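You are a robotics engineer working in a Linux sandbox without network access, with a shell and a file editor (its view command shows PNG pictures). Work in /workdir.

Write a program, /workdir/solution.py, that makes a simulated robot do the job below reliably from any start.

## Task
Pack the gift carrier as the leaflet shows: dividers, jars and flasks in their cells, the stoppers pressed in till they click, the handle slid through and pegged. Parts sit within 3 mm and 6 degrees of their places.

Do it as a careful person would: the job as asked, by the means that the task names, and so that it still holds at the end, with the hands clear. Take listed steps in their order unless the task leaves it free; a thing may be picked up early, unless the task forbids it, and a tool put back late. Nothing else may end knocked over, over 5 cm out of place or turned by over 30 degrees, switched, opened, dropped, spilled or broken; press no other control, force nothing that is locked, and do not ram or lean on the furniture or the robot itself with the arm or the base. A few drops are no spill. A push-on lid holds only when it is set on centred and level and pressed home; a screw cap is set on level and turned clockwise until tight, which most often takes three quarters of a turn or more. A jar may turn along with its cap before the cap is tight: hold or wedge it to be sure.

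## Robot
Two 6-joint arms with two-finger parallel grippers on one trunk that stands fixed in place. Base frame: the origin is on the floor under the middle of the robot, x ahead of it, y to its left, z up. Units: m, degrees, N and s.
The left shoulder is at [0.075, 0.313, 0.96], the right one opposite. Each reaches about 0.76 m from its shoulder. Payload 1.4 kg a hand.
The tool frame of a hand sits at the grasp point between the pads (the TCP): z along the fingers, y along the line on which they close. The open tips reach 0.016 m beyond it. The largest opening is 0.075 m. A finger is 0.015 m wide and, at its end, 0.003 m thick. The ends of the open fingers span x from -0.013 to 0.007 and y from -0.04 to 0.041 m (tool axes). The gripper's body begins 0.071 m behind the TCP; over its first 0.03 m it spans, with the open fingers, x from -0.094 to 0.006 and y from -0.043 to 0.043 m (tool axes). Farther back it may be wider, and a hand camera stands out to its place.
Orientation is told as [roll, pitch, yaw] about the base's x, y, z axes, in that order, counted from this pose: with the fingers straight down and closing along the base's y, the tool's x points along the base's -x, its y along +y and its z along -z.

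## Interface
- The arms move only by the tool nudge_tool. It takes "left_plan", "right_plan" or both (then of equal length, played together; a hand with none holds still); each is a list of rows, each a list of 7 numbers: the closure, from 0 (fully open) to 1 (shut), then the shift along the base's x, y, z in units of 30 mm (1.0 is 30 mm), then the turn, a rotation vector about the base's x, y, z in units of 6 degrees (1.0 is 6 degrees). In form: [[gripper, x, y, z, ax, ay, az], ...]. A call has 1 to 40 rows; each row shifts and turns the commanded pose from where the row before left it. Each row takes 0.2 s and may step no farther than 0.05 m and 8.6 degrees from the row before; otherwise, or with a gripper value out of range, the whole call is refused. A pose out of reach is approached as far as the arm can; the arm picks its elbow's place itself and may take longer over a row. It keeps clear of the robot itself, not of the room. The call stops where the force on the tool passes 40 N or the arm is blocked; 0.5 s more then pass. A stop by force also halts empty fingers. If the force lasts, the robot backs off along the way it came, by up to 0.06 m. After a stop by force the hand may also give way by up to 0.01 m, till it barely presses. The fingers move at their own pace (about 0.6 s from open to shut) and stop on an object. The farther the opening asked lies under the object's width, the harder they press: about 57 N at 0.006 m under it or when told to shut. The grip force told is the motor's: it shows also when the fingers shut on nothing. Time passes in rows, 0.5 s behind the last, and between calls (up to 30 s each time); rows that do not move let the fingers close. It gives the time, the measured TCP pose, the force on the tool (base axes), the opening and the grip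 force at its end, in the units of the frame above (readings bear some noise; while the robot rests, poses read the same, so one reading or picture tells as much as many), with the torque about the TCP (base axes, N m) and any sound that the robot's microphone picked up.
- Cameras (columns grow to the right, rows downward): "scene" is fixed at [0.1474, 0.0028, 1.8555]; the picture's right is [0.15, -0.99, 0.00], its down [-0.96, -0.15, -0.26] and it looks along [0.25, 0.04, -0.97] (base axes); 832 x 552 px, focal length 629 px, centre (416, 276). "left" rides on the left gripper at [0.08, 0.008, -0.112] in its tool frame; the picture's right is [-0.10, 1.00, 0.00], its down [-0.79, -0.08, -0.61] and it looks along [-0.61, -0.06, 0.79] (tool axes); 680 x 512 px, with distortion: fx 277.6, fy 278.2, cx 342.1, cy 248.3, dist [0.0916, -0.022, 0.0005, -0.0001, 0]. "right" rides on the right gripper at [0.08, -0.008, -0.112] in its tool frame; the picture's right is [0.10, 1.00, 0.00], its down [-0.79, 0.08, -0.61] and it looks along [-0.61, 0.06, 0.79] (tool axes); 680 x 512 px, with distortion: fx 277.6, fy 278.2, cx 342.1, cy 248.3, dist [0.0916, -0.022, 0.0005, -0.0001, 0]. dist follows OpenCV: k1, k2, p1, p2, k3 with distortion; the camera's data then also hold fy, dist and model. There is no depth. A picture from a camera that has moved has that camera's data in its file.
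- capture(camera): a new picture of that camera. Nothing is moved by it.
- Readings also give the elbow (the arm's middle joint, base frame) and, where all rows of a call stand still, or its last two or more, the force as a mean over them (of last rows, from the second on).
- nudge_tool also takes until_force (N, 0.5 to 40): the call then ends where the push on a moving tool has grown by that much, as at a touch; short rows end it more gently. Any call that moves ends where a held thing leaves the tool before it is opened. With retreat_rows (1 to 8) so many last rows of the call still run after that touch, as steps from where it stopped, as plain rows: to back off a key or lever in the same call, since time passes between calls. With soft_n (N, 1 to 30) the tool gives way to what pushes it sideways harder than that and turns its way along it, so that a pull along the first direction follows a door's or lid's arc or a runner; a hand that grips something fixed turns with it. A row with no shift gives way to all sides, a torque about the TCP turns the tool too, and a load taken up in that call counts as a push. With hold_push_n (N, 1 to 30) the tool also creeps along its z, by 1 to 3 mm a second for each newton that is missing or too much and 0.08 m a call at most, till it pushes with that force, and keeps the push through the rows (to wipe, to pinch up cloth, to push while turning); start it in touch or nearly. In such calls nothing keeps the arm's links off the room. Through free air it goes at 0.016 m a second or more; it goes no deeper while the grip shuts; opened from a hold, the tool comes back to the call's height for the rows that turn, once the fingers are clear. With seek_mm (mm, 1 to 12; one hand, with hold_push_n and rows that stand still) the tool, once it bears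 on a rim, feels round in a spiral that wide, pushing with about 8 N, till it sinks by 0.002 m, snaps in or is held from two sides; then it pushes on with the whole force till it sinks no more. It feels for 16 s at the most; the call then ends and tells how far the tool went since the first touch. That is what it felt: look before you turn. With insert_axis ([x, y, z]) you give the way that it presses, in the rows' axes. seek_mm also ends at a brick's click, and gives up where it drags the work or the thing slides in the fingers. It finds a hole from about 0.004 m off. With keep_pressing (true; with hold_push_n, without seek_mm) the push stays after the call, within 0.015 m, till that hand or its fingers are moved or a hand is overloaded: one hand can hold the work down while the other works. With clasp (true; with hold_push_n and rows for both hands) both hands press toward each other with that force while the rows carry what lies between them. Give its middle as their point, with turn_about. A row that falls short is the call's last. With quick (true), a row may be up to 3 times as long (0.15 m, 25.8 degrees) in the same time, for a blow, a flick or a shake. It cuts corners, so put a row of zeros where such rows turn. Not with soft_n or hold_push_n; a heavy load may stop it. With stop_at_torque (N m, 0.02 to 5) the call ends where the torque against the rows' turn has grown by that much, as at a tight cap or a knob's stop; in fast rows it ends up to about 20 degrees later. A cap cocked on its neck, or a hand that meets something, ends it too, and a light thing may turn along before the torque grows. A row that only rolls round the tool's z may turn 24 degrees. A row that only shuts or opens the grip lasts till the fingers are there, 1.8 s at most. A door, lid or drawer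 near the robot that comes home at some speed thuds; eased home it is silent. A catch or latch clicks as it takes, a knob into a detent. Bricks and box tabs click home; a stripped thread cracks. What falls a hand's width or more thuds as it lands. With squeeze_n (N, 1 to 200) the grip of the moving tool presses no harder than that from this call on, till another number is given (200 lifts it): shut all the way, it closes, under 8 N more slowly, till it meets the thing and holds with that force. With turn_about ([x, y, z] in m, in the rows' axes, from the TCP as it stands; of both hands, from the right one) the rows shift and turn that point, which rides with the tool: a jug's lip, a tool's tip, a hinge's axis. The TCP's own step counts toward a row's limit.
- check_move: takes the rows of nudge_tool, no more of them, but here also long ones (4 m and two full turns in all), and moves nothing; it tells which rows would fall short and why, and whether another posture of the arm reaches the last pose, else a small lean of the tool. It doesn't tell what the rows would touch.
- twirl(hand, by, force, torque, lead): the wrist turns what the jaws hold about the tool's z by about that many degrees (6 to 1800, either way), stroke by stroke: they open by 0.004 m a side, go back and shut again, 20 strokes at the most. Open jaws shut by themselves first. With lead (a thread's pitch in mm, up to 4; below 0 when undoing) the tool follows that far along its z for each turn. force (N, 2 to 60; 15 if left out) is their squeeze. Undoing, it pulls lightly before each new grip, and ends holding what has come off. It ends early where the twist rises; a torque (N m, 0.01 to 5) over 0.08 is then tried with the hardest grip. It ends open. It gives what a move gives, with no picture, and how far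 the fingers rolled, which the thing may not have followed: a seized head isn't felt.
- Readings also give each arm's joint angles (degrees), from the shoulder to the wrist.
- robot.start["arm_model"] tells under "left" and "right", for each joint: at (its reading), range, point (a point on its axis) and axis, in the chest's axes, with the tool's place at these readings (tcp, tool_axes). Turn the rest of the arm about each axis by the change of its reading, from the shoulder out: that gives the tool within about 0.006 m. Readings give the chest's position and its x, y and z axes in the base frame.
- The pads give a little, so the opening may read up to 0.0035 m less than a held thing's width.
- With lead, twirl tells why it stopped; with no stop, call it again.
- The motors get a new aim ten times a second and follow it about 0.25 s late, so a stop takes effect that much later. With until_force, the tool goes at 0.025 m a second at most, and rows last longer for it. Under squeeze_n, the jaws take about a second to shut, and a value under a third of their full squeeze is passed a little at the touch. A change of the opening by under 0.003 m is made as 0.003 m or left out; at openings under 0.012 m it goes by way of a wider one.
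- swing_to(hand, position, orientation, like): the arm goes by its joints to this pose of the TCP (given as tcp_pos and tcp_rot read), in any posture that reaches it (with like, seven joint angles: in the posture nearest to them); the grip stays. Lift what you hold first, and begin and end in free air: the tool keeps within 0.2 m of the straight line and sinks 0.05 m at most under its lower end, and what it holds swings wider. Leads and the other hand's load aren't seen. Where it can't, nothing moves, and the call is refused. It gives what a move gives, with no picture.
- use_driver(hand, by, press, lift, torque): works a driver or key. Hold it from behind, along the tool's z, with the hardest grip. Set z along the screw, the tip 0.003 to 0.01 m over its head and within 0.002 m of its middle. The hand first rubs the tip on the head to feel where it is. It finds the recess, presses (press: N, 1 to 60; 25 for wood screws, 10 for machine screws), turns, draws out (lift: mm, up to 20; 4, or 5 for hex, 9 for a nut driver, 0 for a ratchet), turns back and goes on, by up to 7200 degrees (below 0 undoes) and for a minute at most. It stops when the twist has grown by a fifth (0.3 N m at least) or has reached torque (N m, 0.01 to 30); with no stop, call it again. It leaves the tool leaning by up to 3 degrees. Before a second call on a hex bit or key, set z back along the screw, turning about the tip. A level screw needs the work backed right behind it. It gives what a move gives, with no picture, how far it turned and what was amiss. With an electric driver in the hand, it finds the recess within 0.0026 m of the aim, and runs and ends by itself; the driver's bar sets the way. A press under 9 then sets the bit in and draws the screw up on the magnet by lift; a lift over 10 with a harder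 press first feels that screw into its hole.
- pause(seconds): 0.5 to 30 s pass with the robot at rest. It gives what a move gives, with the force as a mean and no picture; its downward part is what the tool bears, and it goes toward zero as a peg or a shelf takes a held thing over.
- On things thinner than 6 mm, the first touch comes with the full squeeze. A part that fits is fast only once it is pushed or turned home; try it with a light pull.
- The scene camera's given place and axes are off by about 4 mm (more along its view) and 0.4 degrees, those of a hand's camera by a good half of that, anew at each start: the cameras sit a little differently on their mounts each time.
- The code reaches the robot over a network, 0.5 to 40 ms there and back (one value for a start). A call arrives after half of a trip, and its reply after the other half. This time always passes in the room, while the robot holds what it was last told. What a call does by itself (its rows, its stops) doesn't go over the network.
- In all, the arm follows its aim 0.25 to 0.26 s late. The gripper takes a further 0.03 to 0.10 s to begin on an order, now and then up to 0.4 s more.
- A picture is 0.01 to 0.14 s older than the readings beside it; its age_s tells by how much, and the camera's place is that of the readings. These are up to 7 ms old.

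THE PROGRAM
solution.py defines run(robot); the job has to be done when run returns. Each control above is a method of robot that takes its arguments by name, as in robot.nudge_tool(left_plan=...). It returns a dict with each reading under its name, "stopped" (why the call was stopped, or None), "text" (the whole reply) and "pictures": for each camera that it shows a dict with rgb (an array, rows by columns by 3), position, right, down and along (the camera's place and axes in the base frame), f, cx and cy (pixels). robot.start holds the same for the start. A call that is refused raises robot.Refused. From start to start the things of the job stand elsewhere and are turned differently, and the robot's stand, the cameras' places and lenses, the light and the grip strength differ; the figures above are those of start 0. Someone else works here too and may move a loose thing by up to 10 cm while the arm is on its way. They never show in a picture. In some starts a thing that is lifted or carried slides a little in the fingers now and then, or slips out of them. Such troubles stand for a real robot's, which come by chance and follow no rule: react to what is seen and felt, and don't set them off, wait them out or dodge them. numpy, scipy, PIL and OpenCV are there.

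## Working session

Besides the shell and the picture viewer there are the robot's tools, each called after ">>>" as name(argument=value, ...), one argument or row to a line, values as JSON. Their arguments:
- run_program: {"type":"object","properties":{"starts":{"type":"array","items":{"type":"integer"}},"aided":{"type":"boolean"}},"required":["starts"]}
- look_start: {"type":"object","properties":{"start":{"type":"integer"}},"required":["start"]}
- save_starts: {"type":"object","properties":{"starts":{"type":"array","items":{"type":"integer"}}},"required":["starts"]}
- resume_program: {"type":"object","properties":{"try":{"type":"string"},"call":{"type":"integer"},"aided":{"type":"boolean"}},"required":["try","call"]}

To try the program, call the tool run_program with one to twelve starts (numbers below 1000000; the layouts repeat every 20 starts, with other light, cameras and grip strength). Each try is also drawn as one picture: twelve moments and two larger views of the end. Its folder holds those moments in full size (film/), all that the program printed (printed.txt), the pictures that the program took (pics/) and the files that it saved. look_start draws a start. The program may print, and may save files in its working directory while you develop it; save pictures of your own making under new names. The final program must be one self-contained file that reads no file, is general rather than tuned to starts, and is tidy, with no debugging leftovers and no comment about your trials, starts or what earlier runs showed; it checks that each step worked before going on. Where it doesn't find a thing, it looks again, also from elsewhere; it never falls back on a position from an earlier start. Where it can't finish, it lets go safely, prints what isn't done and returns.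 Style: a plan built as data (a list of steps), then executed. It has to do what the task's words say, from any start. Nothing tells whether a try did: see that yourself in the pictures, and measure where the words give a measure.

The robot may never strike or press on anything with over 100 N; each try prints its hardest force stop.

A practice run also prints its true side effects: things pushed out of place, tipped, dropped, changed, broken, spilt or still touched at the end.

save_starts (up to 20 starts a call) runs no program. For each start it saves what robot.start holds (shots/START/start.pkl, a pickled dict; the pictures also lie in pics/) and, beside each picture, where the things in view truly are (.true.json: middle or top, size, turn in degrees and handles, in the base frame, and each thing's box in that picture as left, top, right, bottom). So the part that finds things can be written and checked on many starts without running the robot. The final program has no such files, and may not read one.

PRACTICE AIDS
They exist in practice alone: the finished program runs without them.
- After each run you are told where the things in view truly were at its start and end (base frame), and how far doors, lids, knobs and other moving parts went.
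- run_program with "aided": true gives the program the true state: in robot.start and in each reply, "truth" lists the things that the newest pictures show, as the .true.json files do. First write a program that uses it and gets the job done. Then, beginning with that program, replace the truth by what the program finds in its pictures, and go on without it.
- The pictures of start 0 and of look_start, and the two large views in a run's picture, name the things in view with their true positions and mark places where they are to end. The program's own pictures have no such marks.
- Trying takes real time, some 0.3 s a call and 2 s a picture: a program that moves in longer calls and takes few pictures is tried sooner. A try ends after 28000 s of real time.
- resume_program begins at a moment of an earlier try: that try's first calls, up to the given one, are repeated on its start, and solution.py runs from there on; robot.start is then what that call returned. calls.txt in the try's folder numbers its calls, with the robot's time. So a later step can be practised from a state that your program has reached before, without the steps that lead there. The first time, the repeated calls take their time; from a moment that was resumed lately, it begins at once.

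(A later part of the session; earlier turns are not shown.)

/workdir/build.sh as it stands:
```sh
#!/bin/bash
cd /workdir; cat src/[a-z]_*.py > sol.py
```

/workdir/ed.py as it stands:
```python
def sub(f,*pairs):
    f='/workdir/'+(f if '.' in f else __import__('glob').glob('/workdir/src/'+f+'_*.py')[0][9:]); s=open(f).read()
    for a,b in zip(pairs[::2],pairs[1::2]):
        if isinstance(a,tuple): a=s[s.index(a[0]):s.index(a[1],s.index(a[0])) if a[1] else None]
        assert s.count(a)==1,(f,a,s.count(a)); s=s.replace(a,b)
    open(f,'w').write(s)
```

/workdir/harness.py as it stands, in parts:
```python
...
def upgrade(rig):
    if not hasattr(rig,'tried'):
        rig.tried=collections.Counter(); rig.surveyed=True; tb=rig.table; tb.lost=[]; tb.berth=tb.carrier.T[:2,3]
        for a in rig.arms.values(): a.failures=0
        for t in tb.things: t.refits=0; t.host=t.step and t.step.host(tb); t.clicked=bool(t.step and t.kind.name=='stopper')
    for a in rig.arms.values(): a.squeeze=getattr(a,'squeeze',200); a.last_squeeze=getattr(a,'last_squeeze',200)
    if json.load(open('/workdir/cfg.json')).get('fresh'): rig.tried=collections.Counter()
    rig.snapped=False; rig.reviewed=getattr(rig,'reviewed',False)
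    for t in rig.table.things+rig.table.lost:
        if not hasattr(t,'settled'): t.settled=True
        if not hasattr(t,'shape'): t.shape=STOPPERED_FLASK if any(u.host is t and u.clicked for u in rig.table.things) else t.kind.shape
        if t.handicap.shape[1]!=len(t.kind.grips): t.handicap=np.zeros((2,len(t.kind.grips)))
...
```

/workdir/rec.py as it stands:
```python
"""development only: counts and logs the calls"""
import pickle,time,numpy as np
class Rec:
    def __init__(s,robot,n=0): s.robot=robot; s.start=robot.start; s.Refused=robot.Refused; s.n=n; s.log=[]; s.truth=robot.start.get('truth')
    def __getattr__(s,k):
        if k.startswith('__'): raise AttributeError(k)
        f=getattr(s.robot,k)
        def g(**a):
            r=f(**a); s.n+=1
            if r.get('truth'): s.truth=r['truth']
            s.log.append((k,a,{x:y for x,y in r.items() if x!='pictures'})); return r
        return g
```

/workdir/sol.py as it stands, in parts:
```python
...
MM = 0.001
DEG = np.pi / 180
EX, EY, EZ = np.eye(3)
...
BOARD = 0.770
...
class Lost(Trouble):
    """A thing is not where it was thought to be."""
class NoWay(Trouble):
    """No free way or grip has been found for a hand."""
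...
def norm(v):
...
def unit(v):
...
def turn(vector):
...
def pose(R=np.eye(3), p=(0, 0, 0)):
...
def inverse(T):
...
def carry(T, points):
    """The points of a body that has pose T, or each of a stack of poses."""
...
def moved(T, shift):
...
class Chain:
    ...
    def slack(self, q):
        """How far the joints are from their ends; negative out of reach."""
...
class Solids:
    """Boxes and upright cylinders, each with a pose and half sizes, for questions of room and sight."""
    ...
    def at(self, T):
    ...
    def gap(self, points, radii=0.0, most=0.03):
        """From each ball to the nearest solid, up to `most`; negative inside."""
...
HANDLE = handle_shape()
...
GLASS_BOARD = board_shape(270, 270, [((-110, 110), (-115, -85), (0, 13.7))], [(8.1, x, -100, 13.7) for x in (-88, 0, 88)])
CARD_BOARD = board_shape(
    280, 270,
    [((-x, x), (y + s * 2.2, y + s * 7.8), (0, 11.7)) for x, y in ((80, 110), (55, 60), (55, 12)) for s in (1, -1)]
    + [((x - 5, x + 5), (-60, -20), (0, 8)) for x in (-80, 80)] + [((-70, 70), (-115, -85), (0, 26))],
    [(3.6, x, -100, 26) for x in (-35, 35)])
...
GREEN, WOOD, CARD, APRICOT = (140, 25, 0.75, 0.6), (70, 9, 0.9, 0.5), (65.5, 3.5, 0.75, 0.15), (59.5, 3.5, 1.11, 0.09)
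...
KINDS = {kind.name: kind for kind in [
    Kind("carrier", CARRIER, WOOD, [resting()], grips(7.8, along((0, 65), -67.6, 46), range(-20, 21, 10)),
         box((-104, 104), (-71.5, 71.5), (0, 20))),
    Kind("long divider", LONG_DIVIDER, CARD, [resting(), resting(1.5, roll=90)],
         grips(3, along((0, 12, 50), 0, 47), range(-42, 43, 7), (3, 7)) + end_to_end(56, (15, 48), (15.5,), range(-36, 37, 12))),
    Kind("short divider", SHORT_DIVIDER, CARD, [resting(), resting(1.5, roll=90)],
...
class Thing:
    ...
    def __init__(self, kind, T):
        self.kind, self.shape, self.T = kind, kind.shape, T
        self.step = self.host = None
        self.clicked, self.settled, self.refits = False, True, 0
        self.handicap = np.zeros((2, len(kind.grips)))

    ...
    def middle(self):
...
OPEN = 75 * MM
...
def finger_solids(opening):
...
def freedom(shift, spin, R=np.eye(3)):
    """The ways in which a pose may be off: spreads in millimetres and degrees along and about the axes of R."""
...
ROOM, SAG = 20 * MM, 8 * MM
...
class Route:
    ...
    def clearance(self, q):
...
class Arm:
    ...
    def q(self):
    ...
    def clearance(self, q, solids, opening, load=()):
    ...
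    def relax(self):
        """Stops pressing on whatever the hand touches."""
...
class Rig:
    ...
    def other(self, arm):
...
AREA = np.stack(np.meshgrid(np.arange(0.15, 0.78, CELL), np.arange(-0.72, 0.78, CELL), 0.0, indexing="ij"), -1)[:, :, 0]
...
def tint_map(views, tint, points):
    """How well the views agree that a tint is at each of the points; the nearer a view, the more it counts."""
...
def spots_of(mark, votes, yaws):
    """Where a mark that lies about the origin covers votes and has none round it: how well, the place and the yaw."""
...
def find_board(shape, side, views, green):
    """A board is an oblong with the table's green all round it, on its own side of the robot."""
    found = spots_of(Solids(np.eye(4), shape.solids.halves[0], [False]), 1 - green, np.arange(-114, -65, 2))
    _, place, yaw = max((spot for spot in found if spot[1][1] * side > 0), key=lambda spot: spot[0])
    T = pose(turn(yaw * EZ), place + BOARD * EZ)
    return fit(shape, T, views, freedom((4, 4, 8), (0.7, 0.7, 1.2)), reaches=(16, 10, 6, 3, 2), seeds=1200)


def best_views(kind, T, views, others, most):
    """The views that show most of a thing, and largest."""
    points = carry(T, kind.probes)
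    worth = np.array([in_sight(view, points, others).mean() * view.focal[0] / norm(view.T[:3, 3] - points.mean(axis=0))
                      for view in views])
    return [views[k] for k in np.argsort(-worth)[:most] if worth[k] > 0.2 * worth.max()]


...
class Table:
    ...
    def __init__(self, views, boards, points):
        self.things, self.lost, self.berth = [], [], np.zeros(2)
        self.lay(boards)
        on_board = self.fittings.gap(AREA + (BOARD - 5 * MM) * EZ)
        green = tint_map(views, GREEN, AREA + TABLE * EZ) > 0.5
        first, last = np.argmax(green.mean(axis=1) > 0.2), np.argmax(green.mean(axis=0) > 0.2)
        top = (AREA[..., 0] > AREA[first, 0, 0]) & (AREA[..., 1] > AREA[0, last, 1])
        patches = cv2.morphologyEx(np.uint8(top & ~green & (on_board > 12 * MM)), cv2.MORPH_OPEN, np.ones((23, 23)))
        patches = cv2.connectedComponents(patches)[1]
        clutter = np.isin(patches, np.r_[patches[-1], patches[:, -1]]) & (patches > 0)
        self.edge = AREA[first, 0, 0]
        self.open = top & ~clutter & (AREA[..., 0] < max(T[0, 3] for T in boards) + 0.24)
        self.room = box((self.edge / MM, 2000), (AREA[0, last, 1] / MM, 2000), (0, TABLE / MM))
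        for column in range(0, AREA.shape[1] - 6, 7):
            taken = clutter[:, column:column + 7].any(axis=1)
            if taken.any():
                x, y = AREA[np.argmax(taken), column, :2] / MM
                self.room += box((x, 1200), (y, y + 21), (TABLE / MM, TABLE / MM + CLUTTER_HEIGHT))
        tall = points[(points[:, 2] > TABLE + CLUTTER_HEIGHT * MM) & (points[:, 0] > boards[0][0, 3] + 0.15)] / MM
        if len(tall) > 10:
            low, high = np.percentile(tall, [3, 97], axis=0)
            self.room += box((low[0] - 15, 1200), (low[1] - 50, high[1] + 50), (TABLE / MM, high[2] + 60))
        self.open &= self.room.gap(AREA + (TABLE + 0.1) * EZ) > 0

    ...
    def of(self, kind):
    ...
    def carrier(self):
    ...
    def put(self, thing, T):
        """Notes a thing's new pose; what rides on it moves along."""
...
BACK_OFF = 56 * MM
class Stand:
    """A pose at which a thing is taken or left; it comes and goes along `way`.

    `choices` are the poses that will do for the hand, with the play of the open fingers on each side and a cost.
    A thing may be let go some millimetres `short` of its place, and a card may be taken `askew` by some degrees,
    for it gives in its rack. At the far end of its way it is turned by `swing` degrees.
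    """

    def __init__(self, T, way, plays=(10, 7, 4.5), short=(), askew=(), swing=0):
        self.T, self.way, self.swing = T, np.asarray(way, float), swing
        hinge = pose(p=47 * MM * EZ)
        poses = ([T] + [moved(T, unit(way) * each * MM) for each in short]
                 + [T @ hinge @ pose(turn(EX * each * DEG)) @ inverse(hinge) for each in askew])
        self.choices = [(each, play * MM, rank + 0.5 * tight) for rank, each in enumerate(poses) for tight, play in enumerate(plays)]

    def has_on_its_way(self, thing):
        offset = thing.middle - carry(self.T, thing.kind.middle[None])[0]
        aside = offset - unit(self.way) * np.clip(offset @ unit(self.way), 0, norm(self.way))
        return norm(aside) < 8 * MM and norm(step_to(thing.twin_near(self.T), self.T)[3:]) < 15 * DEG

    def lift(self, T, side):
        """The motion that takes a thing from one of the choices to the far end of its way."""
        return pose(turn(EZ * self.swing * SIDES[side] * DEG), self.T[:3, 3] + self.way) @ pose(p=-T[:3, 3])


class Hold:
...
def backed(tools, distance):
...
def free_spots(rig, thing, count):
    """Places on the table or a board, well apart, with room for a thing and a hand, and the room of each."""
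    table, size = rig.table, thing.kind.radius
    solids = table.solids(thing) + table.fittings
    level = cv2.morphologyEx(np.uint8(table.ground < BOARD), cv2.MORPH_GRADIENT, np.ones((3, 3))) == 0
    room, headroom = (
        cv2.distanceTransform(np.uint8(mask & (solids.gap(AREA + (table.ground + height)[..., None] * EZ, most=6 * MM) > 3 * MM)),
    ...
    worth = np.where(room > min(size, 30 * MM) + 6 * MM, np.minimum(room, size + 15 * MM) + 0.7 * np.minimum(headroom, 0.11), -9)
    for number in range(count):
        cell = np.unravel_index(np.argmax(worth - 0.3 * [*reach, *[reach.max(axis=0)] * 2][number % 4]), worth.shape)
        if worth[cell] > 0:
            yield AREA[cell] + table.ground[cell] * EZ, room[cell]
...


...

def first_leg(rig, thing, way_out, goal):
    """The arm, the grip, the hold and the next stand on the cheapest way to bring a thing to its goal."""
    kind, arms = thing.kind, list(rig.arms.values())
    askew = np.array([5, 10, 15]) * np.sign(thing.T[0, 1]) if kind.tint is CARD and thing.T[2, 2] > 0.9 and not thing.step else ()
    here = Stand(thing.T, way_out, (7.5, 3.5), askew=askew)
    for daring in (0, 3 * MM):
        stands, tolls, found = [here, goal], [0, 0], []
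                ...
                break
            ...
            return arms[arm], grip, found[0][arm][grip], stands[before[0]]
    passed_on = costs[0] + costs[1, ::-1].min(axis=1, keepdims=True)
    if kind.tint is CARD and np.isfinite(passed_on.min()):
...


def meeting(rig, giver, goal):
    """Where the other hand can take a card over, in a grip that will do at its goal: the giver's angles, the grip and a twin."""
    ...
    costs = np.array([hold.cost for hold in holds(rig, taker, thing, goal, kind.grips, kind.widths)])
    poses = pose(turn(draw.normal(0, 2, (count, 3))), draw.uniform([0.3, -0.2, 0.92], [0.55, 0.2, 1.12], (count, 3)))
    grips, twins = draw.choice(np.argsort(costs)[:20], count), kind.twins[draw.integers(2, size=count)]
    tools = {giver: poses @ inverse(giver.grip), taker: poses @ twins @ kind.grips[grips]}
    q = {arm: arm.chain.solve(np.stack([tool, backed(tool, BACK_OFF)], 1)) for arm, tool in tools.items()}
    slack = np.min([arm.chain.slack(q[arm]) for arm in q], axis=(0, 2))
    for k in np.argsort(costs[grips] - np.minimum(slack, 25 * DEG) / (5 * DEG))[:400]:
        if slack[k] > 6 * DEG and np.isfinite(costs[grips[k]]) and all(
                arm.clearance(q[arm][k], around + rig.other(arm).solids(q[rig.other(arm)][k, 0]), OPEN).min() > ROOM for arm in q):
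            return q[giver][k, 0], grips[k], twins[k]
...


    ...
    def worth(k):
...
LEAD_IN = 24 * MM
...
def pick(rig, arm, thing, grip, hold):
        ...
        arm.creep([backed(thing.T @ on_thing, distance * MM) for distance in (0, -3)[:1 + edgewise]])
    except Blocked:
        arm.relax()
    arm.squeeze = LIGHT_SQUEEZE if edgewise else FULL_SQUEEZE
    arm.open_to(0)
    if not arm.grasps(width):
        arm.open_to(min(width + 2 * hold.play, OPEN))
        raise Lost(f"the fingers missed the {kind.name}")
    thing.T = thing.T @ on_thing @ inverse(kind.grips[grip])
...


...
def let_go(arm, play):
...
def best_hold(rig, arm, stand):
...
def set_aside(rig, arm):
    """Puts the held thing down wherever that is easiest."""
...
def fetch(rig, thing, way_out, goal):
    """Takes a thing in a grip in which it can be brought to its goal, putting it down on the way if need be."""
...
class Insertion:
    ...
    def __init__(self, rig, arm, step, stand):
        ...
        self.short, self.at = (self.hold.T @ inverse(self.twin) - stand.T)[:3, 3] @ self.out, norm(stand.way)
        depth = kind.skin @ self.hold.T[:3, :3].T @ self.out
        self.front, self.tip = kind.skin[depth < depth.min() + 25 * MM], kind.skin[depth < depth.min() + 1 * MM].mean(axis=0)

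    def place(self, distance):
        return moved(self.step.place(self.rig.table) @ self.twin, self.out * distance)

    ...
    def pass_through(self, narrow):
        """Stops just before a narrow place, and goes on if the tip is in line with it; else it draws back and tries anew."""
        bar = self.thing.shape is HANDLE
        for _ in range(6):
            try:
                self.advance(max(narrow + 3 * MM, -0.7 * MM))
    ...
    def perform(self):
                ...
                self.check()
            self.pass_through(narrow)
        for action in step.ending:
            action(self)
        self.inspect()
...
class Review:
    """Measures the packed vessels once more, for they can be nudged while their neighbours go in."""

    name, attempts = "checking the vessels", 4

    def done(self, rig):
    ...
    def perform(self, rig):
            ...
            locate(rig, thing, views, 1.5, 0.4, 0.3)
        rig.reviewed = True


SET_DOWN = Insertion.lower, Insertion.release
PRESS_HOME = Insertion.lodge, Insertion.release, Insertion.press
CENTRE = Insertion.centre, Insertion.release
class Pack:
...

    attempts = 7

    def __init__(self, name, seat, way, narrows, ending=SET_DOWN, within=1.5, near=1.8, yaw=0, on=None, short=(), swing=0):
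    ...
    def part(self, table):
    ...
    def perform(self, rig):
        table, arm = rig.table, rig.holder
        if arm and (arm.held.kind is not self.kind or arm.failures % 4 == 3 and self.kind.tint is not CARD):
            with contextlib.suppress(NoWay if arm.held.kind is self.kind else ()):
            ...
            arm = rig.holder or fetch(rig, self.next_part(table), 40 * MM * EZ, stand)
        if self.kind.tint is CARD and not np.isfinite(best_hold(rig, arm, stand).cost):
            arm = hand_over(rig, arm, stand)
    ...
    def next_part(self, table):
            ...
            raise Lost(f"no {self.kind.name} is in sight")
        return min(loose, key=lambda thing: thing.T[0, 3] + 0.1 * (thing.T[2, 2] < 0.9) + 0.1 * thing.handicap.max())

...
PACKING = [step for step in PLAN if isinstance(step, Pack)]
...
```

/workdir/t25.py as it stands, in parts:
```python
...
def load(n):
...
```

```bash
cd /workdir && cat > e1.py <<'E'
from ed import sub
sub('j',('''    """A board is an oblong with the table's green''','''def best_views('''),'''    """A board is an oblong with the table's green all round it, within reach on its own side of the robot."""
    found = spots_of(Solids(np.eye(4), shape.solids.halves[0], [False]), 1 - green, np.arange(-114, -65, 2))
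    found, matches = [spot for spot in found if spot[1][1] * side > 0 and spot[1][0] < 0.62], []
    while found and len(matches) < 3:
        _, place, yaw = max(found, key=lambda spot: spot[0])
        found = [spot for spot in found if norm(spot[1] - place) > 20 * MM or abs(spot[2] - yaw) > 5 * DEG]
        T = pose(turn(yaw * EZ), place + BOARD * EZ)
        matches.append(fit(shape, T, views, freedom((4, 4, 8), (0.7, 0.7, 1.2)), reaches=(16, 10, 6, 3, 2), seeds=1200))
    if not matches:
        raise Lost("a board is not in sight")
    return max(matches, key=lambda match: match.score)


''',
'''self.things, self.lost, self.berth = [], [], np.zeros(2)''','''self.things, self.lost, self.bad_spots, self.berth = [], [], [], np.zeros(2)''')
sub('e','''self.clicked, self.settled, self.refits = False, True, 0''','''self.clicked, self.settled, self.refits, self.shunned = False, True, 0, 0''')
sub('k','''    A thing may be let go some millimetres `short` of its place, and a card may be taken `askew` by some degrees,
    for it gives in its rack. At the far end of its way it is turned by `swing` degrees.''',
'''    A thing may be let go some millimetres `short` of its place. A card may be taken `askew` by some degrees, for it gives
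    in its rack, and what can roll may be taken some millimetres `aside`. At the far end of its way it is turned by `swing` degrees.''',
'short=(), askew=(), swing=0):','short=(), askew=(), aside=(), swing=0):',
'''                 + [T @ hinge @ pose(turn(EX * each * DEG)) @ inverse(hinge) for each in askew])''',
'''                 + [T @ hinge @ pose(turn(EX * each * DEG)) @ inverse(hinge) for each in askew]
                 + [moved(T, unit(np.cross(EZ, T[:3, 2])) * each * MM) for each in aside])''',
'''    for number in range(count):
        cell =''','''    for place in table.bad_spots:
        worth[norm(AREA[..., :2] - place[:2]) < size + 20 * MM] = -9
    for number in range(count):
        cell =''',
'''def first_leg(rig, thing, way_out, goal):
    """The arm, the grip, the hold and the next stand on the cheapest way to bring a thing to its goal."""''',
'''def shared(giver, kind, grip, width, costs):
    """The `costs` of the other hand's grips, for each twin of a card; infinite where the giver's hand, in its grip, is in the way."""
    middles, radii, spread = giver.rig.other(giver).hand
    tools, solids = kind.twins @ kind.grips[:, None], (giver.body + finger_solids(width + ROOM)).at(grip)
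    room = solids.gap(carry(np.array([tools, backed(tools, BACK_OFF)]), middles + ROOM * spread), radii).min(axis=(0, -1))
    return np.where(room > ROOM, costs[:, None], np.inf)


def first_leg(rig, thing, way_out, goal):
    """The arm, the grip, the hold and the next stand on the cheapest way to bring a thing to its goal.

    For a thing that has been shunned before, very tight holds will do, and a card may be passed from hand to hand.
    """''',
'''    here = Stand(thing.T, way_out, (7.5, 3.5), askew=askew)
    for daring in (0, 3 * MM):''','''    here = Stand(thing.T, way_out, (7.5, 3.5), askew=askew, aside=(3.5, -3.5) if kind.round and abs(thing.T[2, 2]) < 0.7 else ())
    for daring in (0, 3 * MM, 6 * MM)[:2 + bool(thing.shunned)]:''',
('''    passed_on = costs[0] + costs[1, ::-1]''','''def meeting('''),'''        if kind.tint is CARD and thing.shunned and daring:
            ways = [(costs[0, arm, grip] + shared(arms[arm], kind, kind.grips[grip], kind.widths[grip], costs[1, 1 - arm]).min(), arm, grip)
                    for arm, grip in np.argwhere(np.isfinite(costs[0]))]
            cost, arm, grip = min(ways, default=(np.inf, 0, 0))
            if np.isfinite(cost):
                return arms[arm], grip, found[0][arm][grip], goal
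    thing.shunned += 1
    raise NoWay(f"no way to handle the {kind.name}")


''',
'''    poses = pose(turn(draw.normal(0, 2, (count, 3))), draw.uniform([0.3, -0.2, 0.92], [0.55, 0.2, 1.12], (count, 3)))
    grips, twins = draw.choice(np.argsort(costs)[:20], count), kind.twins[draw.integers(2, size=count)]
    tools = {giver: poses @ inverse(giver.grip), taker: poses @ twins @ kind.grips[grips]}''',
'''    costs = shared(giver, kind, inverse(giver.grip), giver.opening, costs)
    poses = pose(turn(draw.normal(0, 2, (count, 3))), draw.uniform([0.3, -0.2, 0.92], [0.55, 0.2, 1.12], (count, 3)))
    grips, twins = np.unravel_index(draw.choice(np.argsort(costs, axis=None)[:12], count), costs.shape)
    costs, twins = costs[grips, twins], kind.twins[twins]
    tools = {giver: poses @ inverse(giver.grip), taker: poses @ twins @ kind.grips[grips]}''',
'''np.argsort(costs[grips] - np.minimum(slack, 25 * DEG) / (5 * DEG))[:400]:
        if slack[k] > 6 * DEG and np.isfinite(costs[grips[k]]) and all(
                arm.clearance(q[arm][k], around + rig.other(arm).solids(q[rig.other(arm)][k, 0]), OPEN).min() > ROOM for arm in q):''',
'''np.argsort(costs - np.minimum(slack, 25 * DEG) / (5 * DEG))[:400]:
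        if slack[k] > 6 * DEG and np.isfinite(costs[k]) and all(
                arm.clearance(q[arm][k], around + rig.other(arm).solids(q[rig.other(arm)][k, 0]), ROOM).min() > 0.7 * ROOM for arm in q):''')
sub('m','''    except Blocked:
        arm.relax()
    let_go(arm, hold.play)
    rig.table.put(thing, hold.T)''','''    except Blocked:
        arm.relax()
        if (arm.T - tool)[2, 3] > 8 * MM * (1 + arm.failures):
            rig.table.bad_spots.append(thing.middle)
            raise
    let_go(arm, hold.play)
    rig.table.put(thing, hold.T)''',
'''        depth = kind.skin @''','''        self.bias = np.zeros(3)
        depth = kind.skin @''',
'''self.twin, self.out * distance)''','''self.twin, self.out * distance + self.bias)''',
'''        """Stops just before a narrow place, and goes on if the tip is in line with it; else it draws back and tries anew."""
        bar = self.thing.shape is HANDLE
        for _ in range(6):
            try:''','''        """Stops just before a narrow place, and goes on if the tip is in line with it.

        Else it draws back and tries anew, in the end also a little to each side.
        """
        bar, across = self.thing.shape is HANDLE, self.rig.table.carrier.T[:3, 1]
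        for a, b in ((0, 0), (0, 0), (1, 0), (-1, 0), (0, 1), (0, -1)):
            self.bias = 2 * MM * (a * np.cross(self.out, across) + b * across)
            try:''',
'''            self.pass_through(narrow)
''','''            self.pass_through(narrow)
            self.bias = np.zeros(3)
''')
sub('n','''    attempts = 7
''','''    attempts = 9
''',('''        table, arm = rig.table, rig.holder
        if arm and (arm.held.kind''','''        if self.kind.tint is CARD and not np.isfinite'''),
'''        table, arm, R = rig.table, rig.holder, rig.table.carrier.T[:3, :3]
        thing, stand = self.part(table), Stand(self.place(table), R @ self.way, short=self.short, swing=self.swing)
        if arm and (thing or arm.held.kind is not self.kind):
            set_aside(rig, arm)
        elif arm and self.kind.tint is not CARD and (arm.failures % 4 == 3 or not np.isfinite(best_hold(rig, arm, stand).cost)):
            with contextlib.suppress(NoWay):
                set_aside(rig, arm)
        if thing:
            thing.refits += 1
            back = 0.5 * MM if self.ending is CENTRE else self.narrows[-1] + LEAD_IN
            stand = Stand(self.place(table), R @ unit(self.way) * back, short=self.short)
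            arm = fetch(rig, thing, stand.way, stand)
        else:
            arm = rig.holder or fetch(rig, self.next_part(table), 40 * MM * EZ, stand)
''','''0.1 * thing.handicap.max())''','''0.1 * thing.handicap.max() + 0.3 * thing.shunned)''',
'''        rig.reviewed = True
''','''        rig.reviewed = True
        for step in PACKING:
            rig.tried[step] = min(rig.tried[step], step.attempts - 2)
''','''for they can be nudged while their neighbours go in."""''','''for they can be nudged while their neighbours go in.

    Whatever is amiss by then gets another chance, before the handle bars the way.
    """''')
sub('/workdir/harness.py','''        if not hasattr(t,'settled')''','''        t.shunned=getattr(t,'shunned',0); rig.table.bad_spots=getattr(rig.table,'bad_spots',[])
        if not hasattr(t,'settled')''')
E
python e1.py && ./build.sh && cat > t74.py <<'E'
import sys,pickle,harness,time
from sol import *
import sol
np.set_printoptions(precision=1,suppress=True)
rig,V=pickle.load(open('runs/041_start75/tour698.pkl','rb'))
f=sol.fit
def fit(*a,**k):
    m=f(*a,**k); print('  ',a[1][:3,3]*1000,m.T[:3,3]*1000,'%.2f'%m.score); return m
sol.fit=fit
green = tint_map(V, GREEN, AREA + BOARD * EZ)
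for shape, side in ((GLASS_BOARD, 1), (CARD_BOARD, -1)):
    t=time.time(); find_board(shape, side, V, green); print(time.time()-t)
sol.fit=f
rig=pickle.load(open('runs/041_start81/ck954.pkl','rb'))[0]; harness.upgrade(rig); tb=rig.table
def show(t,step):
    goal=Stand(step.place(tb),tb.carrier.T[:3,:3]@step.way,short=step.short)
    for _ in range(2):
        t0=time.time()
        try:
            arm,g,h,st=first_leg(rig,t,40*MM*EZ,goal); G=t.kind.grips[g]; print(arm.side,G[:3,3]*1000,round(np.arctan2(-G[0,2],-G[2,2])/DEG),h.cost,h.play,(h.T-t.T)[:3,3]*1000,st is goal,time.time()-t0); return arm,g,goal
        except NoWay as e: print(e,time.time()-t0)
show([t for t in tb.of(KINDS['peg']) if not t.step][0],PACKING[14])
rig=pickle.load(open('runs/041_start77/ck165.pkl','rb'))[0]; harness.upgrade(rig); tb=rig.table
for t in tb.of(KINDS['short divider']):
    arm,g,goal=show(t,PACKING[1])
    if arm.side=='right':
        arm.held,arm.grip=t,inverse(t.kind.grips[g]); rig.reply['right_opening']=.002; t0=time.time(); q,g2,tw=meeting(rig,arm,goal); G=t.kind.grips[g2]; print(q/DEG,G[:3,3]*1000,round(np.arctan2(-G[0,2],-G[2,2])/DEG),time.time()-t0); arm.held=None
E
OMP_NUM_THREADS=1 python t74.py
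```

```text
Traceback (most recent call last):
  File "/workdir/e1.py", line 129, in <module>
    sub('/workdir/harness.py','''        if not hasattr(t,'settled')''','''        t.shunned=getattr(t,'shunned',0); rig.table.bad_spots=getattr(rig.table,'bad_spots',[])
    ~~~^^^^^^^^^^^^^^^^^^^^^^^^^^^^^^^^^^^^^^^^^^^^^^^^^^^^^^^^^^^^^^^^^^^^^^^^^^^^^^^^^^^^^^^^^^^^^^^^^^^^^^^^^^^^^^^^^^^^^^^^^^^^^^^^^^^^^^^^^^^^^^^^^^^^^^^^^^^^^^^^^^^
  File "/workdir/ed.py", line 2, in sub
    f='/workdir/'+(f if '.' in f else __import__('glob').glob('/workdir/src/'+f+'_*.py')[0][9:]); s=open(f).read()
                                                                                                    ~~~~^^^
FileNotFoundError: [Errno 2] No such file or directory: '/workdir//workdir/harness.py'
python3.13: can't open file '/workdir/t74.py': [Errno 2] No such file or directory
```

```bash
cd /workdir && cat > e1.py <<'E'
from ed import sub
sub('harness.py','''        if not hasattr(t,'settled')''','''        t.shunned=getattr(t,'shunned',0); rig.table.bad_spots=getattr(rig.table,'bad_spots',[])
        if not hasattr(t,'settled')''')
E
python e1.py; ./build.sh; cat > t74.py <<'E'
import sys,pickle,harness,time
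from sol import *
import sol
np.set_printoptions(precision=1,suppress=True)
rig,V=pickle.load(open('runs/041_start75/tour698.pkl','rb'))
f=sol.fit
def fit(*a,**k):
    m=f(*a,**k); print('  ',a[1][:3,3]*1000,m.T[:3,3]*1000,'%.2f'%m.score); return m
sol.fit=fit
green = tint_map(V, GREEN, AREA + BOARD * EZ)
for shape, side in ((GLASS_BOARD, 1), (CARD_BOARD, -1)):
    t=time.time(); find_board(shape, side, V, green); print(time.time()-t)
sol.fit=f
rig=pickle.load(open('runs/041_start81/ck954.pkl','rb'))[0]; harness.upgrade(rig); tb=rig.table
def show(t,step):
    goal=Stand(step.place(tb),tb.carrier.T[:3,:3]@step.way,short=step.short)
    for _ in range(2):
        t0=time.time()
        try:
            arm,g,h,st=first_leg(rig,t,40*MM*EZ,goal); G=t.kind.grips[g]; print(arm.side,G[:3,3]*1000,round(np.arctan2(-G[0,2],-G[2,2])/DEG),h.cost,h.play,(h.T-t.T)[:3,3]*1000,st is goal,time.time()-t0); return arm,g,goal
        except NoWay as e: print(e,time.time()-t0)
show([t for t in tb.of(KINDS['peg']) if not t.step][0],PACKING[14])
rig=pickle.load(open('runs/041_start77/ck165.pkl','rb'))[0]; harness.upgrade(rig); tb=rig.table
for t in tb.of(KINDS['short divider']):
    arm,g,goal=show(t,PACKING[1])
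    if arm.side=='right':
        arm.held,arm.grip=t,inverse(t.kind.grips[g]); rig.reply['right_opening']=.002; t0=time.time(); q,g2,tw=meeting(rig,arm,goal); G=t.kind.grips[g2]; print(q/DEG,G[:3,3]*1000,round(np.arctan2(-G[0,2],-G[2,2])/DEG),time.time()-t0); arm.held=None
E
OMP_NUM_THREADS=1 python t74.py
```

```text
   [438. 324. 770.] [437.2 324.5 773.8] 0.69
   [441. 327. 770.] [437.2 324.4 773.8] 0.69
   [438. 324. 770.] [437.2 324.5 773.7] 0.69
1.5380330085754395
   [ 444. -252.  770.] [ 444.9 -250.1  770.4] 0.66
   [ 444. -255.  770.] [ 444.9 -250.1  770.5] 0.66
   [ 447. -255.  770.] [ 445.  -250.2  770.4] 0.66
2.382685661315918
right [-12.9   0.   34.4] -84 5.08376283245285 0.0035 [3.3 1.2 0. ] True 7.208871364593506
no way to handle the short divider 0.3742101192474365
right [41.7  0.  52.9] 28 1.7738431441281195 0.0075 [ 4.1  0.2 -0. ] True 5.773488998413086
[ 15.9 -90.9  79.3  47.7   0.1  88.6] [-41.6   0.   53. ] -35 0.41991758346557617
left [-29.6   0.   49.6] -42 0.7549980223727802 0.0075 [0. 0. 0.] True 0.2528846263885498
```

```bash
cd /workdir && cat > s3.py <<'E'
for t in rig.table.of(KINDS['short divider']):
    t.shunned=1
    if t.middle[0]<.52: t.handicap+=5
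E
echo '{"troubles":4,"fresh":1,"script":"/workdir/s3.py","then":1,"until":3}' > cfg.json
```

```text
(no output)
```

>>> resume_program(
  try="041_start77",
  call=165,
  aided=true,
)

```text
start 77: the program ran to its end; ended at 462 s after 104 calls; force stops 0; side effects: none; picture: runs/042_start77/film.png
truly, at the start (base frame, m): gift carrier middle [0.469, 0.138, 0.846], turned -95.0 degrees; long card divider middle [0.599, -0.143, 0.798], turned -87.0 degrees; carrier handle middle [0.45, -0.151, 0.787], turned -87.0 degrees; small ajvar jar middle [0.468, 0.332, 0.818], turned -90.0 degrees; brandy flask middle [0.598, 0.55, 0.827], turned 123.0 degrees; small plum butter jar middle [0.444, 0.625, 0.788], turned 4.0 degrees; brandy flask middle [0.564, 0.398, 0.827], turned 90.0 degrees; small apricot jar middle [0.468, 0.42, 0.818], turned -90.0 degrees; brandy flask middle [0.567, 0.314, 0.827], turned 12.0 degrees; short card divider middle [0.549, -0.146, 0.798], turned -87.0 degrees; handle peg middle [0.401, -0.279, 0.777], turned 21.0 degrees; short card divider middle [0.502, -0.148, 0.798], turned -87.0 degrees; handle peg middle [0.509, -0.251, 0.777], turned 148.0 degrees; flask stopper middle [0.34, 0.501, 0.773], turned -37.0 degrees; flask stopper middle [0.523, 0.482, 0.783], turned -167.0 degrees; flask stopper middle [0.338, 0.353, 0.774], turned 8.0 degrees
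truly, at the end (base frame, m): gift carrier middle [0.409, 0.123, 0.846], turned -90.0 degrees; long card divider middle [0.409, 0.123, 0.794], turned -89.0 degrees; carrier handle middle [0.455, -0.151, 0.787], turned -87.0 degrees; small ajvar jar middle [0.468, 0.332, 0.818], turned -90.0 degrees; brandy flask middle [0.598, 0.55, 0.827], turned 123.0 degrees; small plum butter jar middle [0.444, 0.625, 0.788], turned 4.0 degrees; brandy flask middle [0.564, 0.398, 0.827], turned 90.0 degrees; small apricot jar middle [0.468, 0.42, 0.818], turned -90.0 degrees; brandy flask middle [0.567, 0.314, 0.827], turned 12.0 degrees; short card divider middle [0.409, 0.156, 0.794], turned 0.0 degrees; handle peg middle [0.407, -0.278, 0.777], turned 21.0 degrees; short card divider middle [0.409, 0.091, 0.794], turned -179.0 degrees; handle peg middle [0.514, -0.25, 0.777], turned 149.0 degrees; flask stopper middle [0.34, 0.501, 0.773], turned -37.0 degrees; flask stopper middle [0.523, 0.482, 0.783], turned -167.0 degrees; flask stopper middle [0.338, 0.353, 0.774], turned 8.0 degrees

undone [3, 4, 5, 6, 7, 8, 9, 10, 11, 12, 13, 14] calls 269 real 125
```

```bash
cd /workdir && cut -c1-230 runs/042_start77/dev.txt | head -50;  echo '{"troubles":4,"fresh":1}' > cfg.json
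```

```text
 165 done script
 165 STEP 1 the short divider at -
 165  pick short divider right at 547.3 -143.3 798.6 up 1.00 grip 41.7 0.0 52.9 lean 28 tilt 28 cost 1.8 play 7.5
 169    fit short divider rr 0.77 n216 d 0.3 1.3 -0.5 -0.6 0.4 -0.4 err 0.6 0.5 -0.4 tilt 3/3
 176    creep r 1.0/3 2.2/-2 1.3/1 1.0/-1 1.7/1 0.4/0 0.9/1 lead 0.2 -0.7 -2.5 F -0.8 -0.8 1.6
 177    opening 2.0 53.1
 180  pick short divider left at 478.8 -16.1 1017.8 up 0.66 grip -41.6 0.0 53.0 lean -35 tilt 75 cost 0.0 play 9.0
 184    fit short divider ll 0.74 n220 d 3.3 -2.0 -1.1 0.1 0.1 0.4 err 2.1 -2.5 0.3 tilt 48/48
 191    creep l 2.0/1 0.6/1 0.8/1 0.1/0 1.1/-1 1.0/-0 0.1/0 lead 1.0 -1.8 1.8 F -4.1 2.5 -0.4
 192    opening 2.0 52.8
 199    fit carrier lr 0.56 n975 d 1.3 0.4 0.3 0.0 -0.0 0.1 
 199    fit short divider lr 0.84 n176 d -1.4 0.5 0.4 0.1 0.1 0.0 err 0.3 0.7 0.2 tilt 0/0
 216    creep l 2.4/1 0.8/1 1.0/0 1.0/-0 0.5g0 0.4g1 0.6g1 0.2/0 0.4g-1 0.1g-0 0.4g-0 0.7g0 0.1g0 0.7g0 0.7g-0 0.5g0 0.8g0 lead 1.3 0.7 -1.7 F 0.0 0.8 4.0
 220    fit carrier lr 0.69 n909 d -0.6 -2.4 0.2 -0.0 -0.0 -0.1 
 220    fit short divider lr 0.78 n170 d 0.2 -1.9 -0.0 -0.0 -0.2 0.1 err 0.4 -0.0 -0.7 tilt 0/0
 221 done 1 t 398 real 72 mine -0.5 0.8 -0.2 | true -0.5 0.0 0.5 tilt 0
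 221 STEP 2 the short divider at 3
 222  pick short divider right at 496.0 -146.0 798.0 up 0.99 grip -38.2 0.0 50.0 lean -14 tilt 16 cost 0.3 play 7.5
 226    fit short divider rr 0.73 n194 d 4.3 0.3 -1.1 -0.4 7.7 -0.1 err -1.3 1.0 -2.0 tilt 1/0
 233    creep r 3.3/-0 1.8/1 0.2/1 0.3/1 0.5/1 0.8/-1 1.0/-0 lead -0.3 0.5 -3.2 F -0.4 -0.5 2.3
 234    opening 2.0 52.5
 240    fit carrier rl 0.62 n1054 d -1.8 2.0 -0.1 -0.0 -0.0 0.0 
 240    fit short divider rl 0.78 n160 d 0.3 0.4 0.2 0.1 -0.3 0.1 err 0.6 -0.1 -0.4 tilt 0/0
 244    creep r 1.3/-3 0.7/1 1.1/-1 2.0/-2 lead 2.4 0.3 1.8 F 5.1 7.6 0.1
 247    fit carrier rl 0.63 n1064 d 0.6 -0.2 -0.1 -0.0 0.0 -0.3 
 247    fit short divider rl 0.79 n165 d 0.1 -0.0 0.0 0.0 0.1 -0.0 err 0.4 -0.1 -0.5 tilt 1/1
 264    creep r 0.3/-0 0.6/-1 1.1/-0 0.6/-1 0.2g0 0.9g2 0.5g-1 0.6/1 0.4g-0 0.3g-0 1.3g2 0.6g2 0.5g3 0.5g3 0.7g1 0.6g0 0.8g1 lead 1.4 -0.3 -4.0 F 0.5 1.3 3.7
 268    fit carrier rl 0.66 n899 d -0.1 1.0 0.2 0.0 -0.0 0.1 
 268    fit short divider rl 0.82 n185 d -0.5 1.0 0.1 -0.1 0.4 0.3 err -0.3 -0.4 -0.6 tilt 0/0
 269 done 2 t 462 real 125 mine -0.1 -0.4 -0.1 | true -0.5 0.0 0.5 tilt 0
```

>>> resume_program(
  try="041_start81",
  call=954,
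  aided=true,
)

```text
start 81: the program ran to its end; ended at 1421 s after 69 calls; force stops 0; side effects: none; picture: runs/043_start81/film.png
truly, at the start (base frame, m): gift carrier middle [0.493, 0.04, 0.846], turned -101.0 degrees; long card divider middle [0.601, -0.252, 0.798], turned -85.0 degrees; carrier handle middle [0.452, -0.265, 0.787], turned -85.0 degrees; small ajvar jar middle [0.468, 0.232, 0.818], turned -90.0 degrees; brandy flask middle [0.568, 0.408, 0.827], turned -90.0 degrees; small plum butter jar middle [0.473, 0.453, 0.818], turned -126.0 degrees; brandy flask middle [0.568, 0.32, 0.827], turned -90.0 degrees; small apricot jar middle [0.468, 0.32, 0.818], turned -90.0 degrees; brandy flask middle [0.568, 0.232, 0.827], turned -90.0 degrees; short card divider middle [0.552, -0.256, 0.798], turned -85.0 degrees; handle peg middle [0.389, -0.235, 0.792], turned -85.0 degrees; short card divider middle [0.504, -0.26, 0.798], turned -85.0 degrees; handle peg middle [0.425, -0.321, 0.777], turned 19.0 degrees; flask stopper middle [0.351, 0.448, 0.783], turned 162.0 degrees; flask stopper middle [0.407, 0.274, 0.784], turned -5.0 degrees; flask stopper middle [0.358, 0.128, 0.773], turned -71.0 degrees
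truly, at the end (base frame, m): gift carrier middle [0.421, -0.001, 0.846], turned -86.0 degrees; long card divider middle [0.422, -0.001, 0.794], turned -86.0 degrees; carrier handle middle [0.421, -0.001, 0.909], turned -86.0 degrees; small ajvar jar middle [0.386, 0.06, 0.814], turned 173.0 degrees; brandy flask middle [0.459, -0.065, 0.823], turned 160.0 degrees; small plum butter jar middle [0.389, -0.002, 0.814], turned -163.0 degrees; brandy flask middle [0.45, 0.065, 0.823], turned 5.0 degrees; small apricot jar middle [0.394, -0.067, 0.814], turned -139.0 degrees; brandy flask middle [0.456, 0.0, 0.823], turned -116.0 degrees; short card divider middle [0.424, -0.033, 0.794], turned -176.0 degrees; handle peg middle [0.412, 0.115, 0.914], turned 24.0 degrees; short card divider middle [0.419, 0.031, 0.794], turned -175.0 degrees; handle peg middle [0.43, -0.116, 0.914], turned -80.0 degrees; flask stopper middle [0.459, -0.065, 0.883], turned 76.0 degrees; flask stopper middle [0.456, 0.0, 0.883], turned -42.0 degrees; flask stopper middle [0.45, 0.065, 0.883], turned -21.0 degrees
12@988 refit mine -2.1 -0.0 -1.2 | true -2.0 0.1 -1.0 tilt 0
true 1.1 0.8 0.8 1.7 3.0 2.1 1.8 3.0 2.2 2.8 1.8 1.6 0.2 0.4 0.7
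undone [] calls 1023 real 86
```

```bash
cd /workdir && cut -c1-230 runs/043_start81/dev.txt | head -20
```

```text
 954 STEP 14 the peg at 116 mm from
 954  pick peg right at 423.5 -318.4 777.2 up 0.00 grip -12.9 0.0 34.4 lean -84 tilt 13 cost 5.1 play 3.5
 958    fit peg rr 0.73 n185 d 0.1 0.8 0.5 -0.2 -0.1 -2.0 err 0.1 1.4 0.8 tilt 90/90
 965    creep r 1.3/0 1.2/1 0.4/1 0.2/0 0.4/1 0.3/1 0.9/0 lead -1.1 1.3 -2.1 F -1.0 0.5 1.6
 966    opening 12.8 53.5
 972    fit carrier rl 0.80 n142 d 0.4 1.5 0.0 -0.0 -0.0 -0.1 
 972    fit handle rl 0.77 n167 d 0.0 0.0 -0.3 -0.1 0.1 -0.0 err 0.0 0.8 -0.1 tilt 0/0
 972    fit peg rl 0.75 n90 d -0.3 -0.4 1.1 -0.9 -0.2 0.0 err 0.7 0.3 0.3 tilt 1/0
 983    creep r 3.1/-1 1.1/0 0.5/-0 0.2/-1 0.8g1 0.7g0 0.7g-0 0.6g0 0.5g-1 0.8g0 0.7g1 lead -2.8 0.9 1.0 F 0.6 -0.8 2.1
 987    fit carrier rl 0.76 n169 d 1.6 -0.7 -0.0 0.0 -0.0 -0.2 
 987    fit handle rl 0.78 n173 d -0.1 0.4 -0.1 -0.1 0.0 -0.1 err -0.0 0.2 -0.2 tilt 0/0
 987    fit peg rl 0.71 n108 d 0.4 0.2 -0.3 -0.6 -0.4 -0.0 err -0.4 1.0 0.1 tilt 1/0
 988 done 14 t 1378 real 47 mine -2.6 -1.1 -1.0 | true -1.7 0.0 -1.0 tilt 0
 988 STEP 12 the handle at 0 mm fro
 989  pick handle left at 421.6 4.9 908.7 up 1.00 grip 36.4 0.0 16.2 lean -30 tilt 30 cost 0.4 play 7.5
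 993    fit handle ll 0.65 n253 d -3.1 -0.2 -0.3 0.0 -0.1 0.2 err -3.2 -0.1 -0.5 tilt 0/0
1000    creep l 0.8/-1 1.3/3 1.7/2 0.6/1 0.4/0 0.5/0 0.7/1 lead 1.1 -0.2 -3.2 F -0.4 0.7 2.2
1001    opening 13.2 53.0
1008    fit carrier lrs 0.77 n669 d -1.3 -0.3 0.0 0.0 -0.0 0.3 
1008    fit handle lrs 0.71 n270 d 0.7 -1.1 2.2 -0.7 -0.4 -0.2 err -0.1 0.4 -0.3 tilt 1/1
```

```bash
cd /workdir; grep -n "review\|done [0-9]" runs/041_start81/dev.txt | cut -c1-130; python t70.py 40; cat cfg.json
```

```text
23: 111 done 0 t 215 real 285 mine -0.1 -0.3 0.3 | true 0.0 0.0 0.5 tilt 0
34: 151 done 1 t 267 real 335 mine -0.9 -0.9 0.0 | true 0.4 0.2 0.5 tilt 0
48: 198 done 2 t 329 real 410 mine -1.1 -0.1 0.0 | true -0.4 0.8 0.5 tilt 0
62: 241 done 3 t 389 real 476 mine 1.1 -0.6 0.1 | true 1.3 -0.1 -0.0 tilt 0
79: 290 NOT done 4 t 446 real 536 mine 3.7 1.5 -0.0 | true 3.3 2.3 -0.0 tilt 0
90: 318 done 4 t 477 real 564 mine 0.0 0.6 -0.1 | true 0.2 0.6 -0.0 tilt 0
107: 385 done 5 t 561 real 647 mine -0.1 1.6 -0.9 | true 0.1 1.1 -0.0 tilt 0
121: 434 done 6 t 628 real 708 mine 2.2 0.1 -0.3 | true 2.5 0.9 0.1 tilt 0
135: 469 done 3 t 668 real 753 mine 0.9 0.5 -0.6 | true 1.4 0.9 -0.0 tilt 0
149: 519 done 7 t 733 real 807 mine 1.2 1.5 -0.2 | true 1.4 1.5 0.1 tilt 0
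170: 601 done 8 t 854 real 911 mine 0.6 1.5 -0.5 | true 1.2 1.0 0.1 tilt 0
184: 655 done 9 t 919 real 968 mine -0.0 1.5 -0.7 | true 0.6 1.9 0.5 tilt 0
198: 701 done 10 t 978 real 1019 mine -1.1 0.4 -0.2 | true -1.3 0.5 0.5 tilt 0
212: 743 done 11 t 1031 real 1067 mine -1.7 -0.1 0.3 | true -1.1 1.0 0.5 tilt 0
221: 749 done 11.5 t 1046 real 1076 
222: 749    review 3 mine 1.2 0.5 -0.5 | true 1.4 0.9 -0.0 tilt 0
223: 749    review 4 mine 1.3 1.6 -0.4 | true 1.3 1.5 -0.0 tilt 0
224: 749    review 5 mine 0.5 1.3 -0.4 | true 1.1 1.0 -0.0 tilt 0
225: 749    review 9 mine 0.2 1.4 -0.2 | true 0.6 1.9 0.5 tilt 0
226: 749    review 10 mine -0.8 -0.3 -0.3 | true -1.3 0.5 0.5 tilt 0
227: 749    review 11 mine -1.4 0.3 0.0 | true -1.1 1.0 0.5 tilt 0
249: 821 NOT done 12 t 1116 real 1159 mine -1.4 -0.1 -0.7 | true -1.0 0.1 -1.0 tilt 0
262: 851 done 12 t 1150 real 1190 mine -0.7 0.6 -1.4 | true 0.1 1.0 -1.0 tilt 0
279: 896 done 13 t 1210 real 1239 mine -2.3 -0.1 -1.3 | true -1.3 -0.8 -1.0 tilt 0
286: 907 NOT done 14 t 1233 real 1259 
294: 954 NOT done 14 t 1325 real 1318 
298: 954 NOT done 14 t 1325 real 1320 
302: 954 NOT done 14 t 1325 real 1321 
306: 954 NOT done 14 t 1325 real 1323 
('done', 3) 20 bias [0.16 0.08 0.12] sd [0.57 0.71 0.34] true mean [ 0.3  -0.12  0.  ] sd [0.96 1.31 0.  ] max 3.6 corr yz -0.17
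('done', 4) 21 bias [ 0.18 -0.05 -0.11] sd [0.61 0.53 0.26] true mean [0.44 0.55 0.  ] sd [1.39 1.14 0.  ] max 4.2 corr yz -0.33
('done', 5) 21 bias [-0.18  0.35 -0.26] sd [0.54 0.53 0.36] true mean [0.3 0.4 0. ] sd [0.86 1.16 0.  ] max 2.7 corr yz -0.28
('done', 9) 16 bias [-0.67 -0.16 -0.88] sd [0.62 0.64 0.25] true mean [ 0.66 -0.04  0.5 ] sd [1.01 0.99 0.  ] max 3.8 corr yz -0.22
('done', 10) 17 bias [-0.17 -0.35 -0.4 ] sd [0.35 0.49 0.23] true mean [-0.74  0.26  0.5 ] sd [1.1  0.81 0.  ] max 3.0 corr yz -0.04
('done', 11) 20 bias [-0.22 -0.54 -0.39] sd [0.48 0.43 0.35] true mean [-0.74  0.42  0.5 ] sd [0.71 0.78 0.  ] max 2.9 corr yz -0.09
('review', 3) 18 bias [ 0.29 -0.02 -0.43] sd [0.5  0.51 0.16] true mean [0.69 0.53 0.  ] sd [0.97 0.7  0.  ] max 2.9 corr yz -0.50
('review', 4) 18 bias [ 0.04  0.32 -0.43] sd [0.46 0.54 0.26] true mean [0.51 0.56 0.  ] sd [0.67 1.08 0.  ] max 2.7 corr yz -0.36
('review', 5) 18 bias [ 0.03  0.43 -0.28] sd [0.72 0.6  0.27] true mean [0.37 0.16 0.  ] sd [0.86 0.94 0.  ] max 2.4 corr yz -0.49
('review', 9) 18 bias [-0.34 -0.01 -0.68] sd [0.78 0.52 0.26] true mean [0.57 0.08 0.5 ] sd [0.62 0.88 0.  ] max 2.4 corr yz -0.12
('review', 10) 17 bias [-0.01 -0.08 -0.82] sd [0.61 0.49 0.25] true mean [-0.27 -0.04  0.5 ] sd [0.8  0.91 0.  ] max 2.1 corr yz -0.33
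('review', 11) 18 bias [-0.08 -0.33 -0.46] sd [0.64 0.58 0.41] true mean [-0.6   0.68  0.5 ] sd [0.54 0.69 0.  ] max 2.0 corr yz -0.48
{"troubles":4,"fresh":1}
```

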